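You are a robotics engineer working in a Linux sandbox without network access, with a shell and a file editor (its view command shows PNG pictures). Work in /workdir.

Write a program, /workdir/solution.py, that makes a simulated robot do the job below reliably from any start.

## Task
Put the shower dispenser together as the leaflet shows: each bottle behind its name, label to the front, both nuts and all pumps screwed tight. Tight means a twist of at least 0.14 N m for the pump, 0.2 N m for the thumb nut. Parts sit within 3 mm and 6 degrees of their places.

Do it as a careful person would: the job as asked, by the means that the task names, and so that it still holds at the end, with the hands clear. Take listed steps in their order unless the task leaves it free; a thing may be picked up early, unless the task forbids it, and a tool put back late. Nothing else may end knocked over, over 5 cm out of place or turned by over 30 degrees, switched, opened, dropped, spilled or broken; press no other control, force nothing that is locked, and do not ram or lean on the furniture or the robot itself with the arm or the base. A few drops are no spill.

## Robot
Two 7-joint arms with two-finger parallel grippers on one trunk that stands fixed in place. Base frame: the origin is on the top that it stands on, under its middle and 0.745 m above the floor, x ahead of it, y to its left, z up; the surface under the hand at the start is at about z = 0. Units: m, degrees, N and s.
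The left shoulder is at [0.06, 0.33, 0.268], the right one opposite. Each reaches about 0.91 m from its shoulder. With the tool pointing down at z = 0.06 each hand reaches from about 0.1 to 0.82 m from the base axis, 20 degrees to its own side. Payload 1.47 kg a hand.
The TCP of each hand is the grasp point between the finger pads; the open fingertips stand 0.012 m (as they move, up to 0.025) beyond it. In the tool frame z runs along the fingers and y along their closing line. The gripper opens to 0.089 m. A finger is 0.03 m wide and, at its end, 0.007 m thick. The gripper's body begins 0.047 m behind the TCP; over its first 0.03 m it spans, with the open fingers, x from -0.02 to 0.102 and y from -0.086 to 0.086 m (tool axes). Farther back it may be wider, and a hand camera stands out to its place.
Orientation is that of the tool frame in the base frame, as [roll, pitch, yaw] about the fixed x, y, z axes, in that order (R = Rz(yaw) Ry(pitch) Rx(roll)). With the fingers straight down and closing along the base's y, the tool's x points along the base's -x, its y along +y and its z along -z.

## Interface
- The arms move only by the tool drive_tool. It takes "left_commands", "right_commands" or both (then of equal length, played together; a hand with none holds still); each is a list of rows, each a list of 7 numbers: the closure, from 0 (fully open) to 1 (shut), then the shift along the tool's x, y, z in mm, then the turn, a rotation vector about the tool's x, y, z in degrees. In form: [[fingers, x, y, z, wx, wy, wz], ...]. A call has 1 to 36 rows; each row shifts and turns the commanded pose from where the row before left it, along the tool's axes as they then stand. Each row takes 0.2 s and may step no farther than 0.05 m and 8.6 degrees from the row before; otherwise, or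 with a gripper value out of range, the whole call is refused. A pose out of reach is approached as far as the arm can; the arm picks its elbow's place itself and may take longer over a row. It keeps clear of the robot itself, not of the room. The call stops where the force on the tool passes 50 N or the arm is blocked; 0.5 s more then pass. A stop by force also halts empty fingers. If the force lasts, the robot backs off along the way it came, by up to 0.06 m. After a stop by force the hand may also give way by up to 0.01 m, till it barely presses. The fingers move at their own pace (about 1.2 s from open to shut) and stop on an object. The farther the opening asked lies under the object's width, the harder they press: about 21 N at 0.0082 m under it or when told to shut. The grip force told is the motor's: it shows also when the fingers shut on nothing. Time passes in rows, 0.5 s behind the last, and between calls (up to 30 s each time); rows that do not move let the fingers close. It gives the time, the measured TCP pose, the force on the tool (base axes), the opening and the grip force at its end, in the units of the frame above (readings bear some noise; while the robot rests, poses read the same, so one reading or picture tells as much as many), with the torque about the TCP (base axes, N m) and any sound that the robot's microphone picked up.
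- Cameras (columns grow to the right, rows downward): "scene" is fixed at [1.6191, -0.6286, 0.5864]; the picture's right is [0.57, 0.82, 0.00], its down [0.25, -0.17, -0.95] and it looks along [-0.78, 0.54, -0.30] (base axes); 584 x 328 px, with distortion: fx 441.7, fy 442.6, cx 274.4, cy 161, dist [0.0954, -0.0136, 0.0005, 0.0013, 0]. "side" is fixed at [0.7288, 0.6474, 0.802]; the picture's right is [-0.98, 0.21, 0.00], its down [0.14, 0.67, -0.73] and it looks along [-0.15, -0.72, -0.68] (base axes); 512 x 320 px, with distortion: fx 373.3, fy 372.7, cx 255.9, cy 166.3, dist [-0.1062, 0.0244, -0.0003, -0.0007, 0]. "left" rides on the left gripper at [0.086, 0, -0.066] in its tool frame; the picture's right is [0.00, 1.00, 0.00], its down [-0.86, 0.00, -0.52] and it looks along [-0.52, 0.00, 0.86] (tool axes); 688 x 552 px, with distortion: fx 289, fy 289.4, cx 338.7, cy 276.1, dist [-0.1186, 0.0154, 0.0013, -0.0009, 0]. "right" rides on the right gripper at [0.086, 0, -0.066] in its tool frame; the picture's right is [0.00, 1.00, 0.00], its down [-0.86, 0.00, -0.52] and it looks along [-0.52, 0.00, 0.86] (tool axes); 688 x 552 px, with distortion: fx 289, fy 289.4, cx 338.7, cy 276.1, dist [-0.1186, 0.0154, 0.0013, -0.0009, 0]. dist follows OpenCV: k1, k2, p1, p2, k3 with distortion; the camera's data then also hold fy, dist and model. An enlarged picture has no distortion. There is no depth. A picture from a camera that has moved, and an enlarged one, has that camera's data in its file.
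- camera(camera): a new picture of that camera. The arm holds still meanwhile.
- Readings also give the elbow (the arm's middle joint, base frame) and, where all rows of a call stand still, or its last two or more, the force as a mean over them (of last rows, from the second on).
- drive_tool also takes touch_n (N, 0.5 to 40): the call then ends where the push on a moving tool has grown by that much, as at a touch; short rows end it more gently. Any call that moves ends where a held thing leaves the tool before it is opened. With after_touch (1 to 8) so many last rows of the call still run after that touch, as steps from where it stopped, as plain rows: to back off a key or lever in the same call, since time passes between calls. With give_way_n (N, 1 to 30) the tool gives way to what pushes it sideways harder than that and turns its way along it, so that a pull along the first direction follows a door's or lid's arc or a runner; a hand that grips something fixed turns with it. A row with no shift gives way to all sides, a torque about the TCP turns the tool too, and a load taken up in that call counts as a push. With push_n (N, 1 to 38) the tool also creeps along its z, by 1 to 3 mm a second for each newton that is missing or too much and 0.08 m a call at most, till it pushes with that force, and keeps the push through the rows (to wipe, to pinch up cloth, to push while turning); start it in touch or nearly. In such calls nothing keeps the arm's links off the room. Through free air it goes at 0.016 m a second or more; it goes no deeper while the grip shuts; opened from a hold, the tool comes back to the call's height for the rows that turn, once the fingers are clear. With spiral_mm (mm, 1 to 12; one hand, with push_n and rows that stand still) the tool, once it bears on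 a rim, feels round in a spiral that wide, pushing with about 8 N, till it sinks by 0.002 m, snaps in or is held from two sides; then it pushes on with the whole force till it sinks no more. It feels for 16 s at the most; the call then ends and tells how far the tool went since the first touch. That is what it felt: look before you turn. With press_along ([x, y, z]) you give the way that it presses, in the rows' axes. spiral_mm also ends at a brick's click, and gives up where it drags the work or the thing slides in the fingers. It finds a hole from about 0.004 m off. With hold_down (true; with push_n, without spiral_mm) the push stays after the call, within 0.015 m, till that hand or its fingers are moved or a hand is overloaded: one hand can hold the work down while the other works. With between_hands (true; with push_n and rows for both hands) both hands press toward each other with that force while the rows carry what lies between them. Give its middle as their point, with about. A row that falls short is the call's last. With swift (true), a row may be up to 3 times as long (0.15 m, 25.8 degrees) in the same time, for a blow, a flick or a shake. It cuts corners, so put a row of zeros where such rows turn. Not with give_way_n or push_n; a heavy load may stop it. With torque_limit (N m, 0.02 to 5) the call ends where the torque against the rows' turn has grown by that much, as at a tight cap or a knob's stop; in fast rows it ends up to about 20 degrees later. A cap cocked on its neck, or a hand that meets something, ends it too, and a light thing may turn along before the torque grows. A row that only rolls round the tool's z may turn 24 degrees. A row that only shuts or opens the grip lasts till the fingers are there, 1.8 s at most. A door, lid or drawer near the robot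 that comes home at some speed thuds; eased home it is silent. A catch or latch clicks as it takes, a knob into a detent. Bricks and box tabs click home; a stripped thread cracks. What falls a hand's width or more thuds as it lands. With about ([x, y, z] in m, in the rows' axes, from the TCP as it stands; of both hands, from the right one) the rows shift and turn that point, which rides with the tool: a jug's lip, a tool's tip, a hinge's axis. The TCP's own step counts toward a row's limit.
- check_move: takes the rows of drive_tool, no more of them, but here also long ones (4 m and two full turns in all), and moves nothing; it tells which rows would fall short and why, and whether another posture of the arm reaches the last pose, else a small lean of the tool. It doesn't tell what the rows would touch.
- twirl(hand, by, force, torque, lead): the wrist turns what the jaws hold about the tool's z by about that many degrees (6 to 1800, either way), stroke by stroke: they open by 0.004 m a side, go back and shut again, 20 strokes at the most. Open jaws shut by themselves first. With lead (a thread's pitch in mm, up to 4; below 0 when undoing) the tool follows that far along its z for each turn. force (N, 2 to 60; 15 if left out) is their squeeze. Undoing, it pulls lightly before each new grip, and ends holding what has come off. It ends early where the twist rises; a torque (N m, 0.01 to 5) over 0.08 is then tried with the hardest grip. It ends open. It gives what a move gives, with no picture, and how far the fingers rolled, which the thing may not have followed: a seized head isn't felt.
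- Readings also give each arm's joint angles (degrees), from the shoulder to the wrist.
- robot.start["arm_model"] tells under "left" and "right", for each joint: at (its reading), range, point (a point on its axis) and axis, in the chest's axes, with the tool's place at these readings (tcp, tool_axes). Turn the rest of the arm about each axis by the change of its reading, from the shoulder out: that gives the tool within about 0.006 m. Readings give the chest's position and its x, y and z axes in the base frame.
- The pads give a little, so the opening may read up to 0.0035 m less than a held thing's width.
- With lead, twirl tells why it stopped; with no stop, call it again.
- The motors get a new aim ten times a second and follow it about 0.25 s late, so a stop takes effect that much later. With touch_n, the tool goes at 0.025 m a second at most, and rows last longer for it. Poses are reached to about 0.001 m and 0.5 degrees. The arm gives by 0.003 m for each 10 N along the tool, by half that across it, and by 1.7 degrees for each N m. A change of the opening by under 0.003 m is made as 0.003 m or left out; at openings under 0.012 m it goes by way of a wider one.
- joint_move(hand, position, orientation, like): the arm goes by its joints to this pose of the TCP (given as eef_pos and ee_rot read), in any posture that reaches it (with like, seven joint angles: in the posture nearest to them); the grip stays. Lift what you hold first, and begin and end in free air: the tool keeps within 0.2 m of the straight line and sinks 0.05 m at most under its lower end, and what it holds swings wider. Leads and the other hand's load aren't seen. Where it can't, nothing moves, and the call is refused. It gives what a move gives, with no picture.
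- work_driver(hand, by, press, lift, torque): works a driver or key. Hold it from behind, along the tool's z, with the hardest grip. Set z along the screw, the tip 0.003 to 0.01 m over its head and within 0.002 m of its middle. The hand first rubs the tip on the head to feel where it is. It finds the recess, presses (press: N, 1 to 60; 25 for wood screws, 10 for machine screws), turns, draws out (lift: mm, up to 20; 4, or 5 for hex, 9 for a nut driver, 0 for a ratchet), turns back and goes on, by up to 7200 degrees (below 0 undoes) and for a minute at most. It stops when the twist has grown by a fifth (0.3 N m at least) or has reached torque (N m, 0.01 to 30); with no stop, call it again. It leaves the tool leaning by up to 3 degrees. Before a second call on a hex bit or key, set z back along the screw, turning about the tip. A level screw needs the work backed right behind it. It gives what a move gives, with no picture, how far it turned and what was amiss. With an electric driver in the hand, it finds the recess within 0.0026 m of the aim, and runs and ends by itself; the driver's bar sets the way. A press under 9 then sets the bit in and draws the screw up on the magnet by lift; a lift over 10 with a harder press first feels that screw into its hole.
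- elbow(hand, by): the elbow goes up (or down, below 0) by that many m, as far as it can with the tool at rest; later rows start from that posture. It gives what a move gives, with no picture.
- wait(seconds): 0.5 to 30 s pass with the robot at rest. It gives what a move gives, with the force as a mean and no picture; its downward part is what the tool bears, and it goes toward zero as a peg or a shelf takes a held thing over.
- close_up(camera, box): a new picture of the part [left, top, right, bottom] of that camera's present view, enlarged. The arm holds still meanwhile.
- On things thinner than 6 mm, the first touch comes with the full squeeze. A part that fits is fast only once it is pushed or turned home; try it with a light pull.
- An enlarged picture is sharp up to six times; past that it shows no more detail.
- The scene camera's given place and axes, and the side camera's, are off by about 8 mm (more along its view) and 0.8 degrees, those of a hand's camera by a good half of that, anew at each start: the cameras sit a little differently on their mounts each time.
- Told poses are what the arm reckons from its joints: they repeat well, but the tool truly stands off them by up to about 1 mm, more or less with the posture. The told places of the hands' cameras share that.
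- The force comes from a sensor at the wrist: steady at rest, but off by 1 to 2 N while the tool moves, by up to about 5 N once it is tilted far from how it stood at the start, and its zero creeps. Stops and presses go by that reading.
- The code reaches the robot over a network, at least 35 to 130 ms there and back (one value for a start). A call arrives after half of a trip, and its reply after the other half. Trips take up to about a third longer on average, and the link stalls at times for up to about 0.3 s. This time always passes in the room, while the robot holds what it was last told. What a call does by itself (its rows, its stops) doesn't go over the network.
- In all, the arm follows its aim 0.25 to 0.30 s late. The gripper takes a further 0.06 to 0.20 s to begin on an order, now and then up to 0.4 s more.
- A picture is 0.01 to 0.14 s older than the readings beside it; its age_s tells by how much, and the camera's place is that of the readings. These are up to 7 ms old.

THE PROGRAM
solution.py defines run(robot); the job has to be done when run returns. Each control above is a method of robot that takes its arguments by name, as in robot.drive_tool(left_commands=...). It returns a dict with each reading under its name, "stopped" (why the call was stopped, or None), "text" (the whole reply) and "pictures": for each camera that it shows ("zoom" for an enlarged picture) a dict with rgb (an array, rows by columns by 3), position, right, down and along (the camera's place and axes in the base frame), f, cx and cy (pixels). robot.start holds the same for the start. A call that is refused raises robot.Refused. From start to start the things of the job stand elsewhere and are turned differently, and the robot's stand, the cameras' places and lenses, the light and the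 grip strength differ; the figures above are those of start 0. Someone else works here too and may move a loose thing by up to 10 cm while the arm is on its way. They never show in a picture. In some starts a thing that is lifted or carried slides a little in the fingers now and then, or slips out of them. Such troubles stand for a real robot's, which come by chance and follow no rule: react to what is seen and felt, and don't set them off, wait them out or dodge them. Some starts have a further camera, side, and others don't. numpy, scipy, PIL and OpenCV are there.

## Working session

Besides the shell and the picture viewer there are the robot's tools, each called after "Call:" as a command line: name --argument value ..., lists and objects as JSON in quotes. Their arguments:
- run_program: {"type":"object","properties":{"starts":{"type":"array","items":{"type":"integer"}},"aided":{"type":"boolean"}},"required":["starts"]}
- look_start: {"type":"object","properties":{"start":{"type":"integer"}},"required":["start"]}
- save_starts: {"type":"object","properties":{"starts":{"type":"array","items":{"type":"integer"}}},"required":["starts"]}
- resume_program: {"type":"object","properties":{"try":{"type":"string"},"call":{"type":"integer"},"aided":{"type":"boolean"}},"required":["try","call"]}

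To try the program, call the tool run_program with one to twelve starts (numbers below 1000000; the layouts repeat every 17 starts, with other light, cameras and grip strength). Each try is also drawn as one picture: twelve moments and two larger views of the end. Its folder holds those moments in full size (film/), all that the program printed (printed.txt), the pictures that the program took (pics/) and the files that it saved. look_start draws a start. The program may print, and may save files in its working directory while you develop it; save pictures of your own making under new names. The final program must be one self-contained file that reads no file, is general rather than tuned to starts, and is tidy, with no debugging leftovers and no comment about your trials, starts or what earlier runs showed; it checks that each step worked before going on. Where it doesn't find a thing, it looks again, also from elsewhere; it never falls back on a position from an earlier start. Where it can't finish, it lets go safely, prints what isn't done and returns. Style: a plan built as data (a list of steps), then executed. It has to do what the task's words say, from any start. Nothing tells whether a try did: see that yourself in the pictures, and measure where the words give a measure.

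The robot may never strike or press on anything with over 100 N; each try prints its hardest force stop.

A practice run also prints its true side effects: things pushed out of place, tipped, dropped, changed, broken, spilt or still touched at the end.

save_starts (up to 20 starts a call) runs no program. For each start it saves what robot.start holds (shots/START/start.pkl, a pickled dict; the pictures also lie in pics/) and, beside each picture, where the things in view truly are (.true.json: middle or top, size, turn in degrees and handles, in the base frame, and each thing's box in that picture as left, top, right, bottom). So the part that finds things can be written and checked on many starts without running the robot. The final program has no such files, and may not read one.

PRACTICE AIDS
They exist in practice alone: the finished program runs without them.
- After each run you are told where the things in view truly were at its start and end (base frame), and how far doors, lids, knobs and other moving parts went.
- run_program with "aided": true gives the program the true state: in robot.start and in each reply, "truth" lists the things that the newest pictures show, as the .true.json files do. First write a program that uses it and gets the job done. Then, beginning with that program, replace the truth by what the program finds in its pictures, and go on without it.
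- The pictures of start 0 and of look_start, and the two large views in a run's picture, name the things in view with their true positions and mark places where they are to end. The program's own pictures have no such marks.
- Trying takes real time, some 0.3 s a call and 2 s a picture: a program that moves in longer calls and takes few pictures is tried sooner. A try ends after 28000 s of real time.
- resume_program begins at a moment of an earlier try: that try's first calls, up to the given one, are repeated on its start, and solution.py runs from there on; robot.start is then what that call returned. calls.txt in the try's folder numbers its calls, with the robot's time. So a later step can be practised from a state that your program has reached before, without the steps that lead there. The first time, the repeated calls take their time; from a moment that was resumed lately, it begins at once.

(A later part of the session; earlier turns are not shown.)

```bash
def print(*a, **k):
    if "file" not in k:
        _print(*a, file=open("log.txt", "a"))
        a = (f"[{_count[0]}]",) + a
    _print(*a, **k)
def _note(*a): _print("  #", *a, file=open("log.txt", "a"))
def _d(a, b):
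    d = inverse(a) @ b; return np.round(np.r_[d[:3, 3] * 1000, turn_of(d)], 1).tolist()
_fit = fit; _last = [None]
def fit(*a, **k):
    r = _fit(*a, **k); _last[0] = {p.name: round(m, 2) for p, m in r.items()}; return r
def _wrap(cls, name, part_of):
    inner = getattr(cls, name)
    def wrapped(self, *a, **k):
        p = part_of(self, a); before = p.frame
        r = inner(self, *a, **k)
        _note(name, p.name, r if r is None or isinstance(r, (bool, np.bool_)) else round(r, 2), _last[0],
              _d(before, p.frame) if before is not None and p.frame is not None else None if p.frame is None else ("at", _d(self.holder.frame, p.frame)))
        return r
    setattr(cls, name, wrapped)
_wrap(Bench, "recheck", lambda s, a: a[0]); _wrap(Bench, "in_fingers", lambda s, a: a[0]); _wrap(Bench, "find", lambda s, a: a[0])
_wrap(Bench, "follow_holder", lambda s, a: s.holder); _wrap(Bench, "follow_neck", lambda s, a: s.bottle_under(a[0])); _wrap(Bench, "calibrate", lambda s, a: s.holder)
_init = Job.__init__
def _i(self, robot): _job[0] = self; _init(self, robot)
Job.__init__ = _i
def _titled(title, action):
    def go(job, *a):
        _note("STEP", title); action(job, *a)
        if title.startswith("screw"): _note("turned", round(job.turned[a[0]]))
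    return go
PLAN = [(s[0], _titled(s[0], s[1]), *s[2:]) for s in PLAN]
_run = run
def run(robot):
    t0 = _time.time()
    try:
        _run(robot)
    except Exception:
        print(_tb.format_exc())
    b = _job[0].bench
    for p in b.known[1:]: _note("end", p.name, _d(b.holder.frame, p.frame))
    print("real time", round(_time.time() - t0), "cpu", round(_time.process_time()), "turned", [round(x) for x in _job[0].turned.values()])
E
cat > build.sh <<'E'
#!/bin/bash
cd /workdir; cat src/[a-g]_*.py "$@" > solution.py; python3 -c "import ast;ast.parse(open('solution.py').read())"; python3 -m pyflakes solution.py 2>/dev/null; wc -l solution.py
E
chmod +x build.sh; ./build.sh dev_log.py; python3 -c "import solution"; cat mock.py | head -60
```

```text
1511 solution.py
"""kinematic mock for smoke tests of the job logic (truth bench only)"""
import sys,pickle,json,glob,os,numpy as np
from scipy.spatial.transform import Rotation as Rot
sys.path.insert(0,'/workdir')
import solution as S
class Mock:
    class Refused(Exception): pass
    def __init__(s,n):
        s.start=pickle.load(open(f'/workdir/shots/{n}/start.pkl','rb'))
        th={}
        for f in glob.glob(f'/workdir/shots/{n}/pics/*.true.json'):
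            for t in json.load(open(f))['things']: th[(t['name'],tuple(t['centre']))]=t
        s.things=list(th.values()); s.start['truth']=s.things
        s.T={};s.op={};s.t=0;s.j7={};s.turn=0
        for h in('left','right'):
            s.T[h]=S.pose(s.start[h+'_eef_pos'],Rot.from_euler('xyz',s.start[h+'_ee_rot'],degrees=True).as_rotvec(degrees=True)); s.op[h]=.0888
            s.j7[h]=s.start[h+'_joint angles'][6]
    def reply(s,stopped=None):
        r={'stopped':stopped,'text':'','t':s.t,'pictures':{}}
        for h in s.T:
            p=s.T[h][:3,3]; az=np.degrees(np.arctan2(*(p-S.SHOULDER[h])[1::-1])); sd=1 if h=='left' else -1
            r.update({h+'_eef_pos':np.round(p,4).tolist(),h+'_ee_rot':np.round(Rot.from_matrix(s.T[h][:3,:3]).as_euler('xyz',degrees=True),1).tolist(),h+'_opening':s.op[h],h+'_finger_force':0,h+'_contact_force':[0,0,0],h+'_moment':[0,0,0.0],h+'_joint angles':[0]*6+[s.j7[h]]})
        return r
    def drive_tool(s,left_commands=None,right_commands=None,**k):
        h='left' if left_commands else 'right'; rows=left_commands or right_commands; sd=1 if h=='left' else -1
        m=3 if k.get('swift') else 1
        assert 1<=len(rows)<=36
        for r in rows:
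            roll=abs(r[4])+abs(r[5])<1e-9
            if np.linalg.norm(r[1:4])>50*m or np.linalg.norm(r[4:])>max(8.6*m,24*roll): raise s.Refused(str(r))
            s.T[h]=s.T[h]@S.pose(np.array(r[1:4])/1000,r[4:]); s.t+=.2
            p=s.T[h][:3,3]; az=np.degrees(np.arctan2(*(p-S.SHOULDER[h])[1::-1]))
            s.j7[h]+=S.wrap(sd*(S.tool_yaw(s.T[h])-az)-s.j7[h])
            if abs(s.j7[h])>175: print('J7',h,s.j7[h])
            s.op[h]=.0888*(1-r[0]) if r[0]<1 else (S.HANDLES[s.kind].width)
            if 'torque_limit' in k:
                s.turn+=r[6]
                if s.turn>S.THREADS[s.kind].travel: s.turn=0; return s.reply('torque')
        s.t+=.5
        return s.reply()
    def camera(s,camera): return {'truth':s.things if not S.TAG[0].startswith(('held','placed')) else [],'pictures':{camera:0},'text':''}
    def joint_move(s,**k): return s.reply()
    def twirl(s,**k): return s.reply('twist')
os.makedirs('/tmp/mock',exist_ok=True); os.chdir('/tmp/mock')
for n in sys.argv[1:]:
    open('log.txt','w'); m=Mock(n)
    class H(dict):
        def __getitem__(s,k): m.kind=k; return dict.__getitem__(s,k)
    S.HANDLES=H(S.HANDLES)
    ch=S.Hands.choose
    def choose(self,part,goals):
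        g=ch(self,part,goals); p=part.frame@g.hold
        print('     ',part.name,g.arm.name,'yaw',round(S.tool_yaw(g.hold)),'lean',S.tool_lean(g.hold).round(),'wrist',round(g.arm.wrist_turn(p)),round(g.arm.wrist_turn(g.goal@g.hold)),'spare %.3f %.3f'%(g.arm.spare_reach(p),g.arm.spare_reach(g.goal@g.hold)))
        return g
    S.Hands.choose=choose
    print('=== start',n); S.run(m); print('sim time',m.t); S.Hands.choose=ch
```

```bash
cd /workdir && ls && wc -l src/*.py && cat build.sh && cat src/a_base.py src/b_arm.py
```

```text
ba0.py
build.sh
c004.npy
dd.py
dev_exp1.py
dev_log.py
dev_noscrew.py
dev_truth_bench.py
fk.py
lg.sh
lib0.py
lib1.py
m1.py
m2.py
m3.py
mock.py
mont.py
off.py
pics
runs
shots
solution.py
src
src_v1
st1.py
start0
t1.py
t2.py
t3.py
t4.py
t5.py
t6.py
t7.py
truth_tab.py
v
vh.py
  115 src/a_base.py
  174 src/b_arm.py
   85 src/c_space.py
  343 src/d_sight.py
  223 src/e_bench.py
  288 src/f_hands.py
  202 src/g_job.py
 1430 total
#!/bin/bash
cd /workdir; cat src/[a-g]_*.py "$@" > solution.py; python3 -c "import ast;ast.parse(open('solution.py').read())"; python3 -m pyflakes solution.py 2>/dev/null; wc -l solution.py
"""Assemble the shower dispenser: three bottles, the locking bar, two thumb nuts, three pumps.

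Poses are 4x4 matrices in the base frame. A part's frame has its origin under the middle of its
foot, z up and x toward its front (name plates, label, nozzle). Lengths in m, angles in degrees.
"""
from dataclasses import dataclass, replace
from itertools import cycle, permutations, product

import cv2
import numpy as np
from scipy.spatial import ConvexHull
from scipy.spatial.transform import Rotation

# ---------------------------------------------------------------- dimensions of the kit

BOARD_TOP = 0.009
BASE_HALF, BASE_TOP = (0.045, 0.140), 0.012
POCKET_YS, POCKET_HALF, POCKET_TOP = (-0.07, 0.0, 0.07), 0.031, 0.037
POST_YS, POST_RADIUS, POST_TOP, STUD_TOP = (-0.122, 0.122), 0.007, 0.117, 0.136
BOTTLE_HALF, BOTTLE_SHOULDER, BOTTLE_TOP = 0.025, 0.105, 0.131
NECK_RADIUS, MOUTH_RADIUS = 0.012, 0.0095
BAR_HALF, BAR_THICK, BAR_REST = (0.022, 0.137), 0.006, 0.012
NUT_RADIUS, NUT_HEIGHT = 0.0123, 0.016
COLLAR_RADIUS, COLLAR_HEIGHT, HEAD_RADIUS, PUMP_TOP = 0.016, 0.016, 0.0113, 0.040
NOZZLE_REACH, TUBE_LENGTH, RACK_TOP, COLLAR_SEAT = 0.032, 0.100, 0.112, 0.1192


@dataclass(frozen=True)
class Thread:
    pitch: float
    travel: float
    twist: float

    @property
    def depth(self):
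        return self.pitch * self.travel / 360


THREADS = {"nut": Thread(0.001, 2160, 0.3), "pump": Thread(0.003, 714, 0.22)}

# ---------------------------------------------------------------- the robot

FULL_OPENING = 0.0888
SHOULDER = {"left": np.array([0.06, 0.33, 0.268]), "right": np.array([0.06, -0.33, 0.268])}
WRIST_RANGE = 150
UP = np.array([0.0, 0.0, 1.0])
DOWN = np.diag([1.0, -1.0, -1.0, 1.0])


class Setback(Exception):
    """A step did not work out this time; it may be tried again."""


def wrap(angle):
    return (angle + 180) % 360 - 180


def norm(vector):
    return float(np.linalg.norm(vector))


def pose(position=(0, 0, 0), turn=(0, 0, 0)):
    """Pose from a position and a rotation vector."""
    out = np.eye(4)
    out[:3, :3] = cv2.Rodrigues(np.radians(np.array(turn, float)))[0]
    out[:3, 3] = position
    return out


def upright(position, yaw):
    return pose(position, (0, 0, yaw))


def raised(frame, height):
    return pose(UP * height) @ frame


def inverse(frame):
    return np.linalg.inv(frame)


def apply(frame, points):
    return np.asarray(points, float) @ frame[:3, :3].T + frame[:3, 3]


def turn_of(frame):
    return Rotation.from_matrix(frame[:3, :3]).as_rotvec(degrees=True)


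def heading(frame):
    """Turn about the vertical that is left when the tilt is taken out."""
    return float(np.degrees(np.arctan2(frame[1, 0] - frame[0, 1], frame[0, 0] + frame[1, 1])))


def tilt(frame):
    return float(np.degrees(np.arccos(np.clip(frame[2, 2], -1, 1))))


def tool_pose(position, yaw, lean=(0, 0, 0)):
    """Fingers down, the camera toward yaw, then leant about the tool's own axes."""
    return upright(position, yaw) @ DOWN @ pose(turn=lean)


def tool_yaw(tool):
    return heading(tool @ DOWN)


def tool_lean(tool):
    return turn_of(inverse(tool_pose((0, 0, 0), tool_yaw(tool))) @ tool)


def fingertip_reach(opening):
    """How far the fingertips stand beyond the TCP; the linkage swings on an arc."""
    return -0.0308 + np.sqrt(0.055 ** 2 - ((opening - 0.018) / 2) ** 2)


# ---------------------------------------------------------------- moving

class Link:
    """The connection to the robot, with its latest readings."""

    def __init__(self, robot):
        self.robot = robot
        self.state = dict(robot.start)

    def act(self, control, **arguments):
        try:
            reply = getattr(self.robot, control)(**arguments)
        except self.robot.Refused as refusal:
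            raise Setback(f"{control} was refused: {refusal}") from None
        self.state.update(reply)
        return reply


class Arm:
    def __init__(self, link, name):
        self.link, self.name = link, name
        self.side = 1 if name == "left" else -1
        self.closure = 0.0
        self.aim = self.tool
        self.lens = Lens()

    def read(self, key):
        return np.array(self.link.state[f"{self.name}_{key}"], float)

    @property
    def tool(self):
        turn = Rotation.from_euler("xyz", self.read("ee_rot"), degrees=True)
        return pose(self.read("eef_pos"), turn.as_rotvec(degrees=True))

    @property
    def position(self):
        return self.read("eef_pos")

    @property
    def opening(self):
        return float(self.read("opening"))

    def azimuth(self, position):
        """The tool's yaw at which the last joint is in the middle of its range."""
        offset = np.asarray(position) - SHOULDER[self.name]
        return float(np.degrees(np.arctan2(offset[1], offset[0])))

    def wrist_turn(self, tool):
        return wrap(tool_yaw(tool) - self.azimuth(tool[:3, 3]))

    @property
    def yaw(self):
        """The aimed yaw, counted on past a half turn as the last joint counts it."""
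        rough = self.azimuth(self.position) + self.side * self.read("joint angles")[6]
        return rough + wrap(tool_yaw(self.aim) - rough)

    def spare_reach(self, tool):
        axis = tool[:3, 2]
        flange = tool[:3, 3] - 0.247 * axis - SHOULDER[self.name]
        along = flange @ axis
        across = norm(flange - along * axis) - 0.076
        return min(0.640 - np.hypot(along, across), across - 0.10)

    def reaches(self, tool):
        return self.spare_reach(tool) > 0 and abs(self.wrist_turn(tool)) <= WRIST_RANGE

    def run(self, control, **arguments):
        """Call a control that leaves the aim where the tool is."""
        reply = self.link.act(control, **arguments)
        self.aim = self.tool
        return reply

    def drive(self, rows, **options):
        """Play rows of [shift in m, turn]; returns why they were stopped, or None."""
        for first in range(0, len(rows), 36):
            part = np.array(rows[first:first + 36], float)
            commands = [[self.closure, *(row[:3] * 1000).tolist(), *row[3:].tolist()] for row in part]
            aim = self.aim
            stopped = self.run("drive_tool", **{f"{self.name}_commands": commands}, **options)["stopped"]
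            if stopped:
                return stopped
            for row in part:
                aim = aim @ pose(row[:3], row[3:])
            # The readings scatter about the aim, so they correct it only in part.
            slip = inverse(self.aim) @ aim
            if norm(slip[:3, 3]) < 0.002 and norm(turn_of(slip)) < 1:
                self.aim = self.aim @ pose(0.7 * slip[:3, 3], 0.7 * turn_of(slip))
        return None

    def detour(self, first, last):
        """A waypoint that keeps a wide swing from passing close to the shoulder."""
        ends = [tool[:2, 3] - SHOULDER[self.name][:2] for tool in (first, last)]
        middle = (ends[0] + ends[1]) / 2
        radius = min(map(norm, ends))
        if norm(middle) > min(radius, 0.33) - 0.01:
            return []
        spot = np.r_[SHOULDER[self.name][:2] + middle * radius / norm(middle), first[2, 3]]
        turn = (self.wrist_turn(first) + self.wrist_turn(last)) / 2
        return [tool_pose(spot, self.azimuth(spot) + turn, (tool_lean(first) + tool_lean(last)) / 2)]

    def within_reach(self, tool):
        """The pose, drawn in toward the shoulder as far as the arm needs."""
        inward = upright((0, 0, 0), self.azimuth(tool[:3, 3]))[:3, 0] * -0.01
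        for _ in range(15):
            if self.spare_reach(tool) > 0.003 or norm(tool[:2, 3] - SHOULDER[self.name][:2]) < 0.4:
                break
            tool = pose(inward) @ tool
        return tool

    def sweep(self, targets, start, speed=0.1, spin=60, yaw=None):
        """Poses a row apart along straight legs; the wrist takes the way round that its range allows."""
        poses, here, yaw_here = [], start, self.yaw
        for target in targets:
            yaw_there = self.azimuth(target[:3, 3]) + self.wrist_turn(target) if yaw is None else yaw
            if abs(wrap(yaw_there - yaw_here)) < 20 and abs(self.wrist_turn(target)) > WRIST_RANGE:
                yaw_there = yaw_here + wrap(yaw_there - yaw_here)
            before = np.r_[here[:3, 3], yaw_here, tool_lean(here)]
            change = np.r_[target[:3, 3], yaw_there, tool_lean(target)] - before
            angle = abs(change[3]) + norm(change[4:])
            count = int(np.ceil(max(norm(change[:3]) / speed, angle / spin) / 0.2 - 1e-4))
            weights = np.r_[0.5, np.ones(count - 1), 0.5] if count > 1 else np.ones(count)
            for share in np.cumsum(weights) / weights.sum():
                values = before + share * change
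                poses.append(tool_pose(values[:3], values[3], values[4:]))
            here, yaw_here = target, yaw_there
        return poses

    def rows_through(self, targets, speed, spin, yaw=None):
        poses = [self.aim, *self.sweep(targets, self.aim, speed, spin, yaw)]
        steps = [inverse(here) @ there for here, there in zip(poses, poses[1:])]
        return [np.r_[step[:3, 3], turn_of(step)] for step in steps]

    def move(self, *targets, speed=0.2, yaw=None, brisk=False):
        """Move through free air and make sure of arriving."""
        rows = self.rows_through(targets, speed, 90 if brisk else 42, yaw)
        stopped = self.drive(rows + [np.zeros(6)] * (2 if brisk else 1), **({"swift": True} if brisk else {}))
        if not stopped and not self.stands_at(targets[-1]):
            stopped = self.drive([np.zeros(6)] * 2)
        if not stopped and not self.stands_at(targets[-1]):
            stopped = self.drive(self.rows_through(targets[-1:], 0.05, 20, yaw) + [np.zeros(6)] * 2)
        if stopped or not self.stands_at(targets[-1]):
            raise Setback(f"the {self.name} hand did not arrive ({stopped or 'out of reach'})")

    def stands_at(self, target):
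        miss = inverse(target) @ self.tool
        return norm(miss[:3, 3]) < 0.003 and norm(turn_of(miss)) < 2

    def approach(self, target, touch, speed=0.025):
        """Move slowly until something is touched; tells whether it was."""
        return self.drive(self.rows_through([target], speed, 20), touch_n=touch) is not None

    def look(self):
        return View(self.link.act("camera", camera=self.name)["pictures"][self.name], self)

    def set_opening(self, opening):
        """Have the fingers go to this opening during the next move."""
        self.closure = float(np.clip(1 - opening / FULL_OPENING, 0, 1))

    def grip(self, opening=0.0):
        self.set_opening(opening)
        self.drive([np.zeros(6)])

    def straighten(self):
        """Bring a strayed elbow back up over the line from the shoulder to the hand."""
        joints = self.read("joint angles")
        if abs(joints[2]) < 25:
            return
        if self.position[2] < 0.27:
            self.move(self.within_reach(raised(self.aim, 0.27 - self.position[2])))
        like = [-self.side * self.azimuth(self.position), 10, 0, 90, 0, 80,
                self.side * (self.yaw - self.azimuth(self.position))]
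        self.run("joint_move", hand=self.name, position=self.position.tolist(),
                 orientation=self.read("ee_rot").tolist(), like=[float(angle) for angle in like])
```

```bash
cd /workdir && cat src/c_space.py src/d_sight.py
```

```text
# ---------------------------------------------------------------- free space

def block(low, high, spacing=0.01):
    """Points over the faces of a box."""
    axes = [np.linspace(a, b, max(2, int(np.ceil(abs(b - a) / spacing)) + 1)) for a, b in zip(low, high)]
    points = np.array(list(product(*axes)))
    return points[(np.isclose(points, low) | np.isclose(points, high)).any(axis=1)]


def ring(radius, z, count=24):
    angle = np.linspace(0, 2 * np.pi, count, endpoint=False)
    return np.c_[radius * np.cos(angle), radius * np.sin(angle), np.full(count, z)]


def hand_pieces(opening):
    """The fingers, their links and the hand's body, as clouds of points in the tool frame."""
    inner, tip = opening / 2, fingertip_reach(opening)
    knuckle = np.array([0, np.interp(opening, [0, 0.045, 0.089], [0.055, 0.071, 0.087]),
                        np.interp(opening, [0, 0.045, 0.089], [-0.041, -0.047, -0.069])])
    link = np.linspace([0, inner + 0.016, tip - 0.042], knuckle, 6)
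    root = np.linspace([0, inner + 0.003, tip - 0.042], [0, 0.015, -0.06], 6)
    finger = [np.vstack([block((-0.016, inner, tip - 0.04), (0.016, inner + 0.007, tip)),
                         block((-0.010, inner + 0.007, tip - 0.04), (0.010, inner + 0.013, tip - 0.01))]),
              np.vstack([bar + (x, 0, 0) for bar in (link, root) for x in (-0.011, 0.011)])]
    round_slice = np.sign(ring(1, 0, 32)) * np.abs(ring(1, 0, 32)) ** 0.6
    body = [round_slice * (np.interp(z, [-0.145, -0.047], [0.036, 0.024]), 0.051, 0) + (0, 0, z)
            for z in np.linspace(-0.145, -0.047, 8)]
    return [*finger, *[piece * (1, -1, 1) for piece in finger],
            np.vstack([*body, block((-0.02, -0.04, -0.048), (0.02, 0.04, -0.047))])]


def hand_points(opening):
    """The outline of the hand, with its plug, camera and wrist."""
    return np.vstack([*hand_pieces(opening),
                      block((-0.056, -0.018, -0.119), (-0.033, 0.018, -0.081), 0.013),
                      block((0.074, -0.014, -0.097), (0.109, 0.014, -0.062), 0.013),
                      np.linspace((0.036, 0, -0.118), (0.08, 0, -0.087), 6),
                      ring(0.052, -0.16), ring(0.05, -0.20), ring(0.06, -0.24), ring(0.07, -0.30)])


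class Box:
    def __init__(self, frame, low, high):
        low, high = np.array(low, float), np.array(high, float)
        middle = frame @ pose((low + high) / 2)
        self.into, self.half = inverse(middle), (high - low) / 2
        extent = np.abs(middle[:3, :3]) @ self.half
        self.low, self.high = middle[:3, 3] - extent, middle[:3, 3] + extent

    def distance(self, points):
        beyond = np.abs(apply(self.into, points)) - self.half
        return np.linalg.norm(np.maximum(beyond, 0), axis=1) + np.minimum(beyond.max(axis=1), 0)


def clearance(points, boxes, enough=0.02):
    """The least distance from the points to the boxes, below zero where one is inside."""
    low, high = points.min(axis=0) - enough, points.max(axis=0) + enough
    near = [box for box in boxes if (box.low < high).all() and (box.high > low).all()]
    return min([enough] + [float(box.distance(points).min()) for box in near])


SOLIDS = {
    "bottle": [((-BOTTLE_HALF, -BOTTLE_HALF, 0), (BOTTLE_HALF, BOTTLE_HALF, BOTTLE_SHOULDER)),
               ((-NECK_RADIUS, -NECK_RADIUS, BOTTLE_SHOULDER), (NECK_RADIUS, NECK_RADIUS, BOTTLE_TOP))],
    "bar": [((-BAR_HALF[0], -BAR_HALF[1], 0), (BAR_HALF[0], BAR_HALF[1], BAR_THICK))],
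    "nut": [((-0.011, -0.011, 0), (0.011, 0.011, NUT_HEIGHT))],
    "pump": [((-0.015, -0.015, 0), (0.015, 0.015, COLLAR_HEIGHT)),
             ((-0.011, -0.011, COLLAR_HEIGHT), (0.011, 0.011, PUMP_TOP)),
             ((0, -0.004, 0.032), (NOZZLE_REACH, 0.004, 0.038)),
             ((-0.003, -0.003, -TUBE_LENGTH), (0.003, 0.003, 0))],
    "holder": [((-BASE_HALF[0], -BASE_HALF[1], 0), (BASE_HALF[0], BASE_HALF[1], BASE_TOP)),
               ((-POCKET_HALF, -0.101, 0), (POCKET_HALF, 0.101, POCKET_TOP)),
               *[((-POST_RADIUS, y - POST_RADIUS, 0), (POST_RADIUS, y + POST_RADIUS, POST_TOP)) for y in POST_YS],
               *[((-0.003, y - 0.003, 0), (0.003, y + 0.003, STUD_TOP)) for y in POST_YS]],
    "rack": [((-0.021, -0.118, 0), (0.021, 0.118, RACK_TOP))],
}


def solids(kind, frame):
    return [Box(frame, low, high) for low, high in SOLIDS[kind]]


def outline(kind):
    return np.vstack([block(low, high, 0.015) for low, high in SOLIDS[kind]])


# ---------------------------------------------------------------- what things look like

def drum(radius, low, high):
    return np.vstack([ring(radius, low), ring(radius, high)])


def brick(low, high, rounding=0.0):
    corners = np.array(list(product(*zip(np.add(low, rounding), np.subtract(high, rounding)))))
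    ball = np.array([way for way in product((-1, 0, 1), repeat=3) if any(way)], float)
    ball *= rounding / np.linalg.norm(ball, axis=1, keepdims=True)
    return np.unique((corners[:, None] + ball).reshape(-1, 3).round(6), axis=0)


def along(loop, spacing):
    """Evenly spaced points round a loop, and its direction at each."""
    sides = np.roll(loop, -1, axis=0) - loop
    lengths = np.linalg.norm(sides, axis=1) + 1e-12
    ends = np.cumsum(lengths)
    marks = (np.arange(max(8, ends[-1] // spacing)) + 0.5) / max(8, ends[-1] // spacing) * ends[-1]
    side = np.searchsorted(ends, marks)
    ways = sides[side] / lengths[side, None]
    return loop[side] + ways * (marks - ends[side] + lengths[side])[:, None], ways


class Shape:
    """Convex pieces that make the silhouette, and rims: flat loops, each running anticlockwise
    round what has its colour. Glossy faces, given as planes, mirror their surroundings at a slant."""

    def __init__(self, pieces, rims=(), silhouette=True, glossy=()):
        self.pieces, self.rims, self.silhouette, self.glossy = pieces, rims, silhouette, np.reshape(glossy, (-1, 4))
        faces = [np.unique(ConvexHull(piece).equations.round(6), axis=0) for piece in pieces]
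        self.planes, self.firsts = np.vstack(faces), np.cumsum([0] + [len(face) for face in faces[:-1]])

    def blocks(self, eye, points, limit):
        """Whether the rays from the eye through the points enter the shape before this share of the way."""
        gap = -(self.planes[:, :3] @ eye + self.planes[:, 3]) - 0.0005
        rate = (points - eye) @ self.planes[:, :3].T + 1e-12
        enter = np.maximum.reduceat(np.where(rate < 0, gap / rate, 0), self.firsts, axis=1)
        leave = np.minimum.reduceat(np.where(rate > 0, gap / rate, limit), self.firsts, axis=1)
        return (enter < np.minimum(leave, limit)).any(axis=1)

    def edges(self, seen_from):
        """Points, directions and colour of the edges that show, given the shape's pose in a camera's frame."""
        eye = inverse(seen_from)[:3, 3]
        spacing = max(norm(eye) / 80, 0.0015)
        slant = (self.glossy[:, :3] @ eye + self.glossy[:, 3]) / norm(eye)
        mirrors = self.glossy[(slant > -0.02) & (slant < 0.2)]
        for piece in self.pieces if self.silhouette else ():
            local = apply(seen_from, piece)
            if local[:, 2].min() > 0.01:
                flat = (local[:, :2] / local[:, 2:]).astype(np.float32)
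                points, ways = along(piece[cv2.convexHull(flat, clockwise=True, returnPoints=False)[:, 0]], spacing)
                keep = ~self.blocks(eye, points, 9) & (points @ mirrors[:, :3].T + mirrors[:, 3] < -0.0052).all(axis=1)
                yield points[keep], ways[keep], None
        for rim in self.rims:
            way = eye - rim.loop.mean(axis=0)
            if way @ rim.facing > 0.2 * norm(way):
                points, ways = along(rim.loop, spacing)
                keep = ~self.blocks(eye, points, 0.99)
                yield points[keep], ways[keep], rim.colour


@dataclass(frozen=True)
class Rim:
    loop: np.ndarray
    facing: tuple = (0, 0, 1)
    colour: str = None


LABEL = np.array([(BOTTLE_HALF, y, z) for y, z in ((-0.019, 0.039), (0.019, 0.039), (0.019, 0.094), (-0.019, 0.094))])
BAR_FACE = np.array([(x, y, 1) for x, y in ((-1, -1), (1, -1), (1, 1), (-1, 1))]) * (*BAR_HALF, BAR_THICK)
BAR_HOLES = [ring(0.014, BAR_THICK) + (0, y, 0) for y in POCKET_YS] + [ring(0.0036, BAR_THICK) + (0, y, 0) for y in POST_YS]
NECK = drum(NECK_RADIUS, BOTTLE_SHOULDER, BOTTLE_TOP)
MOUTH = Rim(ring(MOUTH_RADIUS, BOTTLE_TOP), colour="dark")

SHAPES = {
    "holder": Shape([brick((-BASE_HALF[0], -BASE_HALF[1], 0), (*BASE_HALF, BASE_TOP), 0.002),
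                     *[brick((-POCKET_HALF, y - POCKET_HALF, 0), (POCKET_HALF, y + POCKET_HALF, POCKET_TOP))
                       for y in POCKET_YS]]),
    "neck": Shape([NECK], [MOUTH]),
    "bottle": Shape([brick((-BOTTLE_HALF, -BOTTLE_HALF, 0), (BOTTLE_HALF, BOTTLE_HALF, BOTTLE_SHOULDER), 0.0048), NECK],
                    [MOUTH, Rim(LABEL, (1, 0, 0), "pale")],
                    glossy=[(x, y, 0, -BOTTLE_HALF) for x, y in ((1, 0), (-1, 0), (0, 1), (0, -1))]),
    "bar": Shape([brick((-BAR_HALF[0], -BAR_HALF[1], 0), (*BAR_HALF, BAR_THICK))],
                 [Rim(BAR_FACE), *[Rim(hole[::-1]) for hole in BAR_HOLES]], silhouette=False),
    "nut": Shape([drum(NUT_RADIUS, 0.005, NUT_HEIGHT), drum(0.007, 0, 0.005)],
                 [Rim(ring(0.003, NUT_HEIGHT), colour="dark")]),
    "pump": Shape([drum(COLLAR_RADIUS, 0, COLLAR_HEIGHT), drum(0.005, COLLAR_HEIGHT, 0.026),
                   drum(HEAD_RADIUS, 0.026, PUMP_TOP), brick((0, -0.004, 0.032), (NOZZLE_REACH, 0.004, 0.038), 0.001)]),
}

# Hues as (red - green, green - blue) over brightness, in light that makes the work board grey.
HUES = {"orange": (0.63, 0.55), "green": (-0.56, 0.32), "blue": (-0.33, -0.58), "brass": (0.27, 0.72)}


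@dataclass(eq=False)
class Part:
    name: str
    kind: str
    colour: str
    frame: np.ndarray = None
    last_seen: np.ndarray = None


class Lens:
    """How a hand camera truly sits on its mount, and how it renders the work board's colour."""

    def __init__(self):
        self.frame = np.eye(4)
        self.board = np.array([133.0, 120.0, 100.0])


class View:
    """One picture of a hand camera."""

    def __init__(self, picture, arm):
        self.rgb, self.lens = cv2.GaussianBlur(picture["rgb"].astype(np.float32), (0, 0), 0.7), arm.lens
        axes = Rotation.from_matrix(np.array([picture["right"], picture["down"], picture["along"]]).T)
        self.told = pose(picture["position"], axes.as_rotvec(degrees=True))
        self.focal = np.array([picture["f"], picture.get("fy", picture["f"])])
        self.centre = np.array([picture["cx"], picture["cy"]])
        self.distortion = picture.get("dist", [0] * 5)
        self.hand = [apply(arm.tool, piece) for piece in hand_pieces(arm.opening)]
        self.maps, self.clear = {}, self.beside_hand()

    def renew(self):
        """Take up what has been learnt about the lens."""
        self.maps, self.clear = {}, self.beside_hand()

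    @property
    def frame(self):
        return self.told @ self.lens.frame

    def project(self, local):
        """Pixels of points in the camera's frame; those beside or behind it land far outside."""
        depth = np.maximum(local[..., 2], np.hypot(local[..., 0], local[..., 1]) / 2.2 + 1e-9)
        x, y = local[..., 0] / depth, local[..., 1] / depth
        k1, k2, p1, p2, k3 = self.distortion
        r = x * x + y * y
        gain = 1 + r * (k1 + r * (k2 + r * k3))
        bent = [x * gain + 2 * p1 * x * y + p2 * (r + 2 * x * x), y * gain + p1 * (r + 2 * y * y) + 2 * p2 * x * y]
        return np.where(depth[..., None] > local[..., 2:], -1000, np.stack(bent, -1) * self.focal + self.centre)

    def pixels(self, points):
        return self.project(apply(inverse(self.frame), points))

    def beside_hand(self):
        """An image that is 1 where the hand does not hide the scene."""
        clear = np.zeros(self.rgb.shape[:2], np.float32)
        clear[3:-3, 3:-3] = 1
        for piece in self.hand:
            pixels = self.pixels(piece)
            pixels = pixels[pixels[:, 0] > -1000]
            if len(pixels) > 2:
                cv2.fillConvexPoly(clear, cv2.convexHull(pixels.astype(np.int32)), 0)
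        return cv2.erode(clear, np.ones((5, 5)))

    def map(self, colour):
        """An image that is about 1 where the picture has this colour and lower elsewhere."""
        if colour not in self.maps:
            red, green, blue = cv2.split(self.rgb / self.lens.board.astype(np.float32))
            level = (red + green + blue) / 3 + 0.05
            warm, yellow = (red - green) / level, (green - blue) / level
            if colour in HUES:
                image = 1 - np.hypot(warm - HUES[colour][0], yellow - HUES[colour][1]) / 0.6
            elif colour == "black":
                image = 1.35 * (1 - np.minimum(level, 1.5)) - 1.5 * np.maximum(np.hypot(warm, yellow + 0.07) - 0.15, 0)
            elif colour == "steel":
                image = 0.3 + 0.5 * level - 4 * np.minimum(np.hypot(warm + 0.06, yellow + 0.16), 0.3)
            elif colour == "pale":
                image = 1 - np.hypot(warm + 0.03, yellow + 0.08) / 0.6 + 0.7 * np.minimum(level - 1, 0)
            else:
                image = -np.log(level + 0.2)
            self.maps[colour] = image.astype(np.float32)
        return self.maps[colour]


def sample(image, pixels):
    """Values of an image at any array of pixels; 0 outside it."""
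    flat = np.ascontiguousarray(pixels, np.float32).reshape(-1, 2)
    grid = np.resize(flat, (len(flat) // 1000 + 1, 1000, 2)) if len(flat) else np.zeros((1, 1, 2), np.float32)
    values = cv2.remap(image, grid, None, cv2.INTER_LINEAR).reshape(-1, *image.shape[2:])
    return values[:len(flat)].reshape(*pixels.shape[:-1], *image.shape[2:])


def in_sight(view, points, others):
    """Which points are in the picture and hidden neither by the hand nor by other parts."""
    seen = sample(view.clear, view.pixels(points)) > 0.99
    for other in others:
        into = inverse(other.frame)
        seen[seen] = ~SHAPES[other.kind].blocks(apply(into, view.frame[:3, 3]), apply(into, points[seen]), 0.995)
    return seen


# ---------------------------------------------------------------- fitting shapes to pictures

def steepest(fall, steps, near, width):
    """For each row, the place and height of the best peak of fall that is close to near."""
    peaks = (fall[:, 1:-1] >= fall[:, :-2]) & (fall[:, 1:-1] > fall[:, 2:])
    best = np.argmax(fall[:, 1:-1] * peaks / (1 + ((steps[1:-1] - near) / width) ** 2), axis=1)
    before, peak, after = (fall[np.arange(len(best)), best + k] for k in range(3))
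    place = steps[1 + best] + 0.25 * np.clip((after - before) / (2 * peak - before - after + 1e-6), -1, 1)
    return place, peak * peaks[np.arange(len(best)), best]


def find_edges(view, pixels, normals, colour, reach):
    """How far out along the normals the colour ends, and how sure that is."""
    def across(offsets):
        return pixels[:, None] + normals[:, None] * offsets[..., None]

    steps = np.arange(-reach - 1, reach + 1.1, 0.5)
    clear = sample(view.clear, across(steps)) > 0.99
    fall = sample(view.map(colour), across(steps - 1)) - sample(view.map(colour), across(steps + 1))
    rough, contrast = steepest(fall * clear, steps, 0, reach)
    close = np.arange(-2, 2.1, 0.5)
    change = sample(view.rgb, across(rough[:, None] + close - 0.7)) - sample(view.rgb, across(rough[:, None] + close + 0.7))
    fine, sharp = steepest((change * change[:, 3:6].sum(axis=1, keepdims=True)).sum(axis=2), close, 0, 2)
    return rough + fine * (sharp > 0), np.clip(contrast / 0.2 - 0.25, 0, 1) * np.where(sharp > 0, 1, 0.3)


class Edges:
    """Points on the edges that a part should show in a view, and how far off the picture has them."""

    def __init__(self, view, part, others, reach):
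        seen_from = inverse(view.frame) @ part.frame
        others = [other for other in others if other is not part]
        found = [np.zeros((0, 9))]
        for points, ways, colour in SHAPES[part.kind].edges(seen_from):
            keep = in_sight(view, apply(part.frame, points), others)
            points, ways = points[keep], ways[keep]
            pixels = view.project(apply(seen_from, points))
            normals = (view.project(apply(seen_from, points + 1e-4 * ways)) - pixels) @ [[0, 1], [-1, 0]]
            normals /= np.linalg.norm(normals, axis=1, keepdims=True) + 1e-12
            found.append(np.column_stack([points, pixels, normals,
                                          *find_edges(view, pixels, normals, colour or part.colour, reach)]))
        found = np.vstack(found)
        self.points, self.pixels, self.normals = found[:, :3], found[:, 3:5], found[:, 5:7]
        self.miss, self.weight = found[:, 7], found[:, 8]
        local = apply(seen_from, self.points)
        slope = np.stack([((view.project(local + 1e-5 * axis) - self.pixels) * self.normals).sum(axis=1) / 1e-5
                          for axis in np.eye(3)], axis=1)
        own = slope @ seen_from[:3, :3]
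        self.by_part = np.c_[own, np.radians(np.cross(self.points, own))]
        self.by_lens = -np.c_[slope, np.radians(np.cross(local, slope))]


def fit(views, spreads, others=(), reaches=(8, 5, 3, 2, 2)):
    """Move parts and lenses, each by about its spread (three shifts, three turns) at most, until the
    parts' edges lie on those in the views. Gives for each part the share of its edges that do."""
    bodies = list(spreads)
    parts = [body for body in bodies if isinstance(body, Part)]
    starts, scale = [body.frame for body in bodies], np.concatenate([spreads[body] for body in bodies]) + 1e-9
    for reach in reaches:
        edges = {(view, part): Edges(view, part, others, reach) for view, part in product(views, parts)}
        slopes = np.vstack([np.hstack([edge.by_part * (body is part) + edge.by_lens * (body is view.lens)
                                       for body in bodies]) for (view, part), edge in edges.items()]) * scale
        miss, weight = (np.concatenate([getattr(edge, key) for edge in edges.values()]) for key in ("miss", "weight"))
        moved = [inverse(start) @ body.frame for start, body in zip(starts, bodies)]
        strayed = np.concatenate([np.r_[move[:3, 3], turn_of(move)] for move in moved]) / scale * (scale > 1e-8)
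        step = np.zeros(len(scale))
        for _ in range(6):
            trust = 0.3 * weight / (1 + ((miss - slopes @ step) / (0.25 * reach)) ** 2)
            step = np.linalg.solve(slopes.T @ (slopes * trust[:, None]) + np.eye(len(scale)),
                                   slopes.T @ (trust * miss) - strayed)
        for body, change in zip(bodies, (step * scale).reshape(-1, 6)):
            body.frame = body.frame @ pose(change[:3], change[3:])
    matched = {part: np.concatenate([edges[view, part].weight * (np.abs(edges[view, part].miss) < 1.3) for view in views])
               for part in parts}
    return {part: float(shares.sum() / (len(shares) + 3)) for part, shares in matched.items()}


# ---------------------------------------------------------------- searching

def pairs(xs, ys, z):
    return np.array([(x, y, z) for x, y in product(xs, ys)])


# For each kind: points inside it, which show its colour from every side, and points round it.
PROBES = {
    "holder": (pairs((-0.036, 0, 0.036), np.linspace(-0.13, 0.13, 7), 0.01),
               np.vstack([pairs((-0.065, 0.065), np.linspace(-0.13, 0.13, 5), 0),
                          pairs((-0.035, -0.02, 0.02, 0.035), (-0.16, 0.16), 0)])),
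    "bottle": (np.vstack([block((-0.021, -0.021, 0.005), (0.021, 0.021, 0.1), 0.035), ring(0.009, 0.127, 8)]),
               np.vstack([ring(0.046, 0.02, 8), ring(0.046, 0.09, 8), ring(0.024, 0.13, 8)])),
    "bar": (np.vstack([pairs((-0.018, 0.018), np.linspace(-0.13, 0.13, 8), 0.005),
                       pairs((0,), (-0.1, -0.035, 0.035, 0.1), 0.005)]),
            np.vstack([pairs((-0.032, 0.032), np.linspace(-0.13, 0.13, 5), 0.005),
                       pairs((-0.005, 0.005), (-0.148, *POCKET_YS, 0.148), 0.005)])),
    "nut": (np.vstack([ring(0.009, 0.007, 6), ring(0.009, 0.014, 6)]), ring(0.02, 0.01, 10)),
    "pump": (np.vstack([ring(0.013, 0.003, 6), ring(0.013, 0.013, 6), ring(0.008, 0.037, 6),
                        pairs(np.linspace(0.016, 0.03, 6), (0,), 0.035)]),
             np.vstack([ring(0.025, 0.008, 8), ring(0.02, 0.035, 8)[1:], ring(0.01, -0.012, 4)])),
}
HEARTS = {"holder": (0, 0, 0.01), "bottle": (0, 0, 0.06), "bar": (0, 0.035, 0.005), "nut": (0, 0, 0.009),
          "pump": (0, 0, 0.015)}


def coloured(views, colour, points):
    """For each point, the share of the views in which it lies on this colour."""
    hits, looks = 0, 0.4
    for view in views:
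        pixels = view.pixels(points)
        seen = sample(view.clear, pixels)
        hits, looks = hits + seen * np.clip(sample(view.map(colour), pixels) / 0.3 - 1.2, 0, 1), looks + seen
    return hits / looks


def likeness(views, part, frames):
    """For each pose, how well the part's colour fills its shape and no more than that."""
    scores = []
    for batch in np.array_split(frames, len(frames) // 5000 + 1):
        inside, outside = (coloured(views, part.colour, probes @ batch[:, :3, :3].swapaxes(1, 2) + batch[:, None, :3, 3])
                           for probes in PROBES[part.kind])
        scores.append(inside.mean(axis=1) - 0.6 * outside.mean(axis=1))
    return np.concatenate(scores)


def poses(positions, turns):
    out = np.tile(np.eye(4), (len(turns), 1, 1))
    out[:, :3, :3], out[:, :3, 3] = Rotation.from_rotvec(turns, degrees=True).as_matrix(), positions
    return out


def candidates(views, part, spots, turns, spread, count):
    """The likeliest poses of a part that has its heart near one of the spots and about one of the turns."""
    centred = inverse(pose(HEARTS[part.kind]))
    shares = coloured(views, part.colour, spots)
    spots = spots[np.argsort(-shares)[:min(np.count_nonzero(shares > 0.3), 60000 // len(turns))]]
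    frames = poses(np.repeat(spots, len(turns), axis=0), np.tile(turns, (len(spots), 1)))
    scores = likeness(views, part, frames @ centred) if len(frames) else np.zeros(0)
    chance, found = np.random.default_rng(0), []
    while len(found) < count and scores.max(initial=0) > 0.15:
        best = frames[np.argmax(scores)]
        alike = np.einsum("nij,ij->n", frames[:, :3, :3], best[:3, :3]) > 2.2
        scores[(np.linalg.norm(frames[:, :3, 3] - best[:3, 3], axis=1) < 0.025) & alike] = 0
        for shrink in (1, 0.7, 0.5, 0.35, 0.25):
            change = chance.normal(size=(150, 6)) * spread * shrink
            tries = best @ poses(change[:, :3], change[:, 3:])
            best = best @ pose(*change[np.argsort(-likeness(views, part, tries @ centred))[:10]].mean(axis=0).reshape(2, 3))
        found.append(best @ centred)
    return found
```

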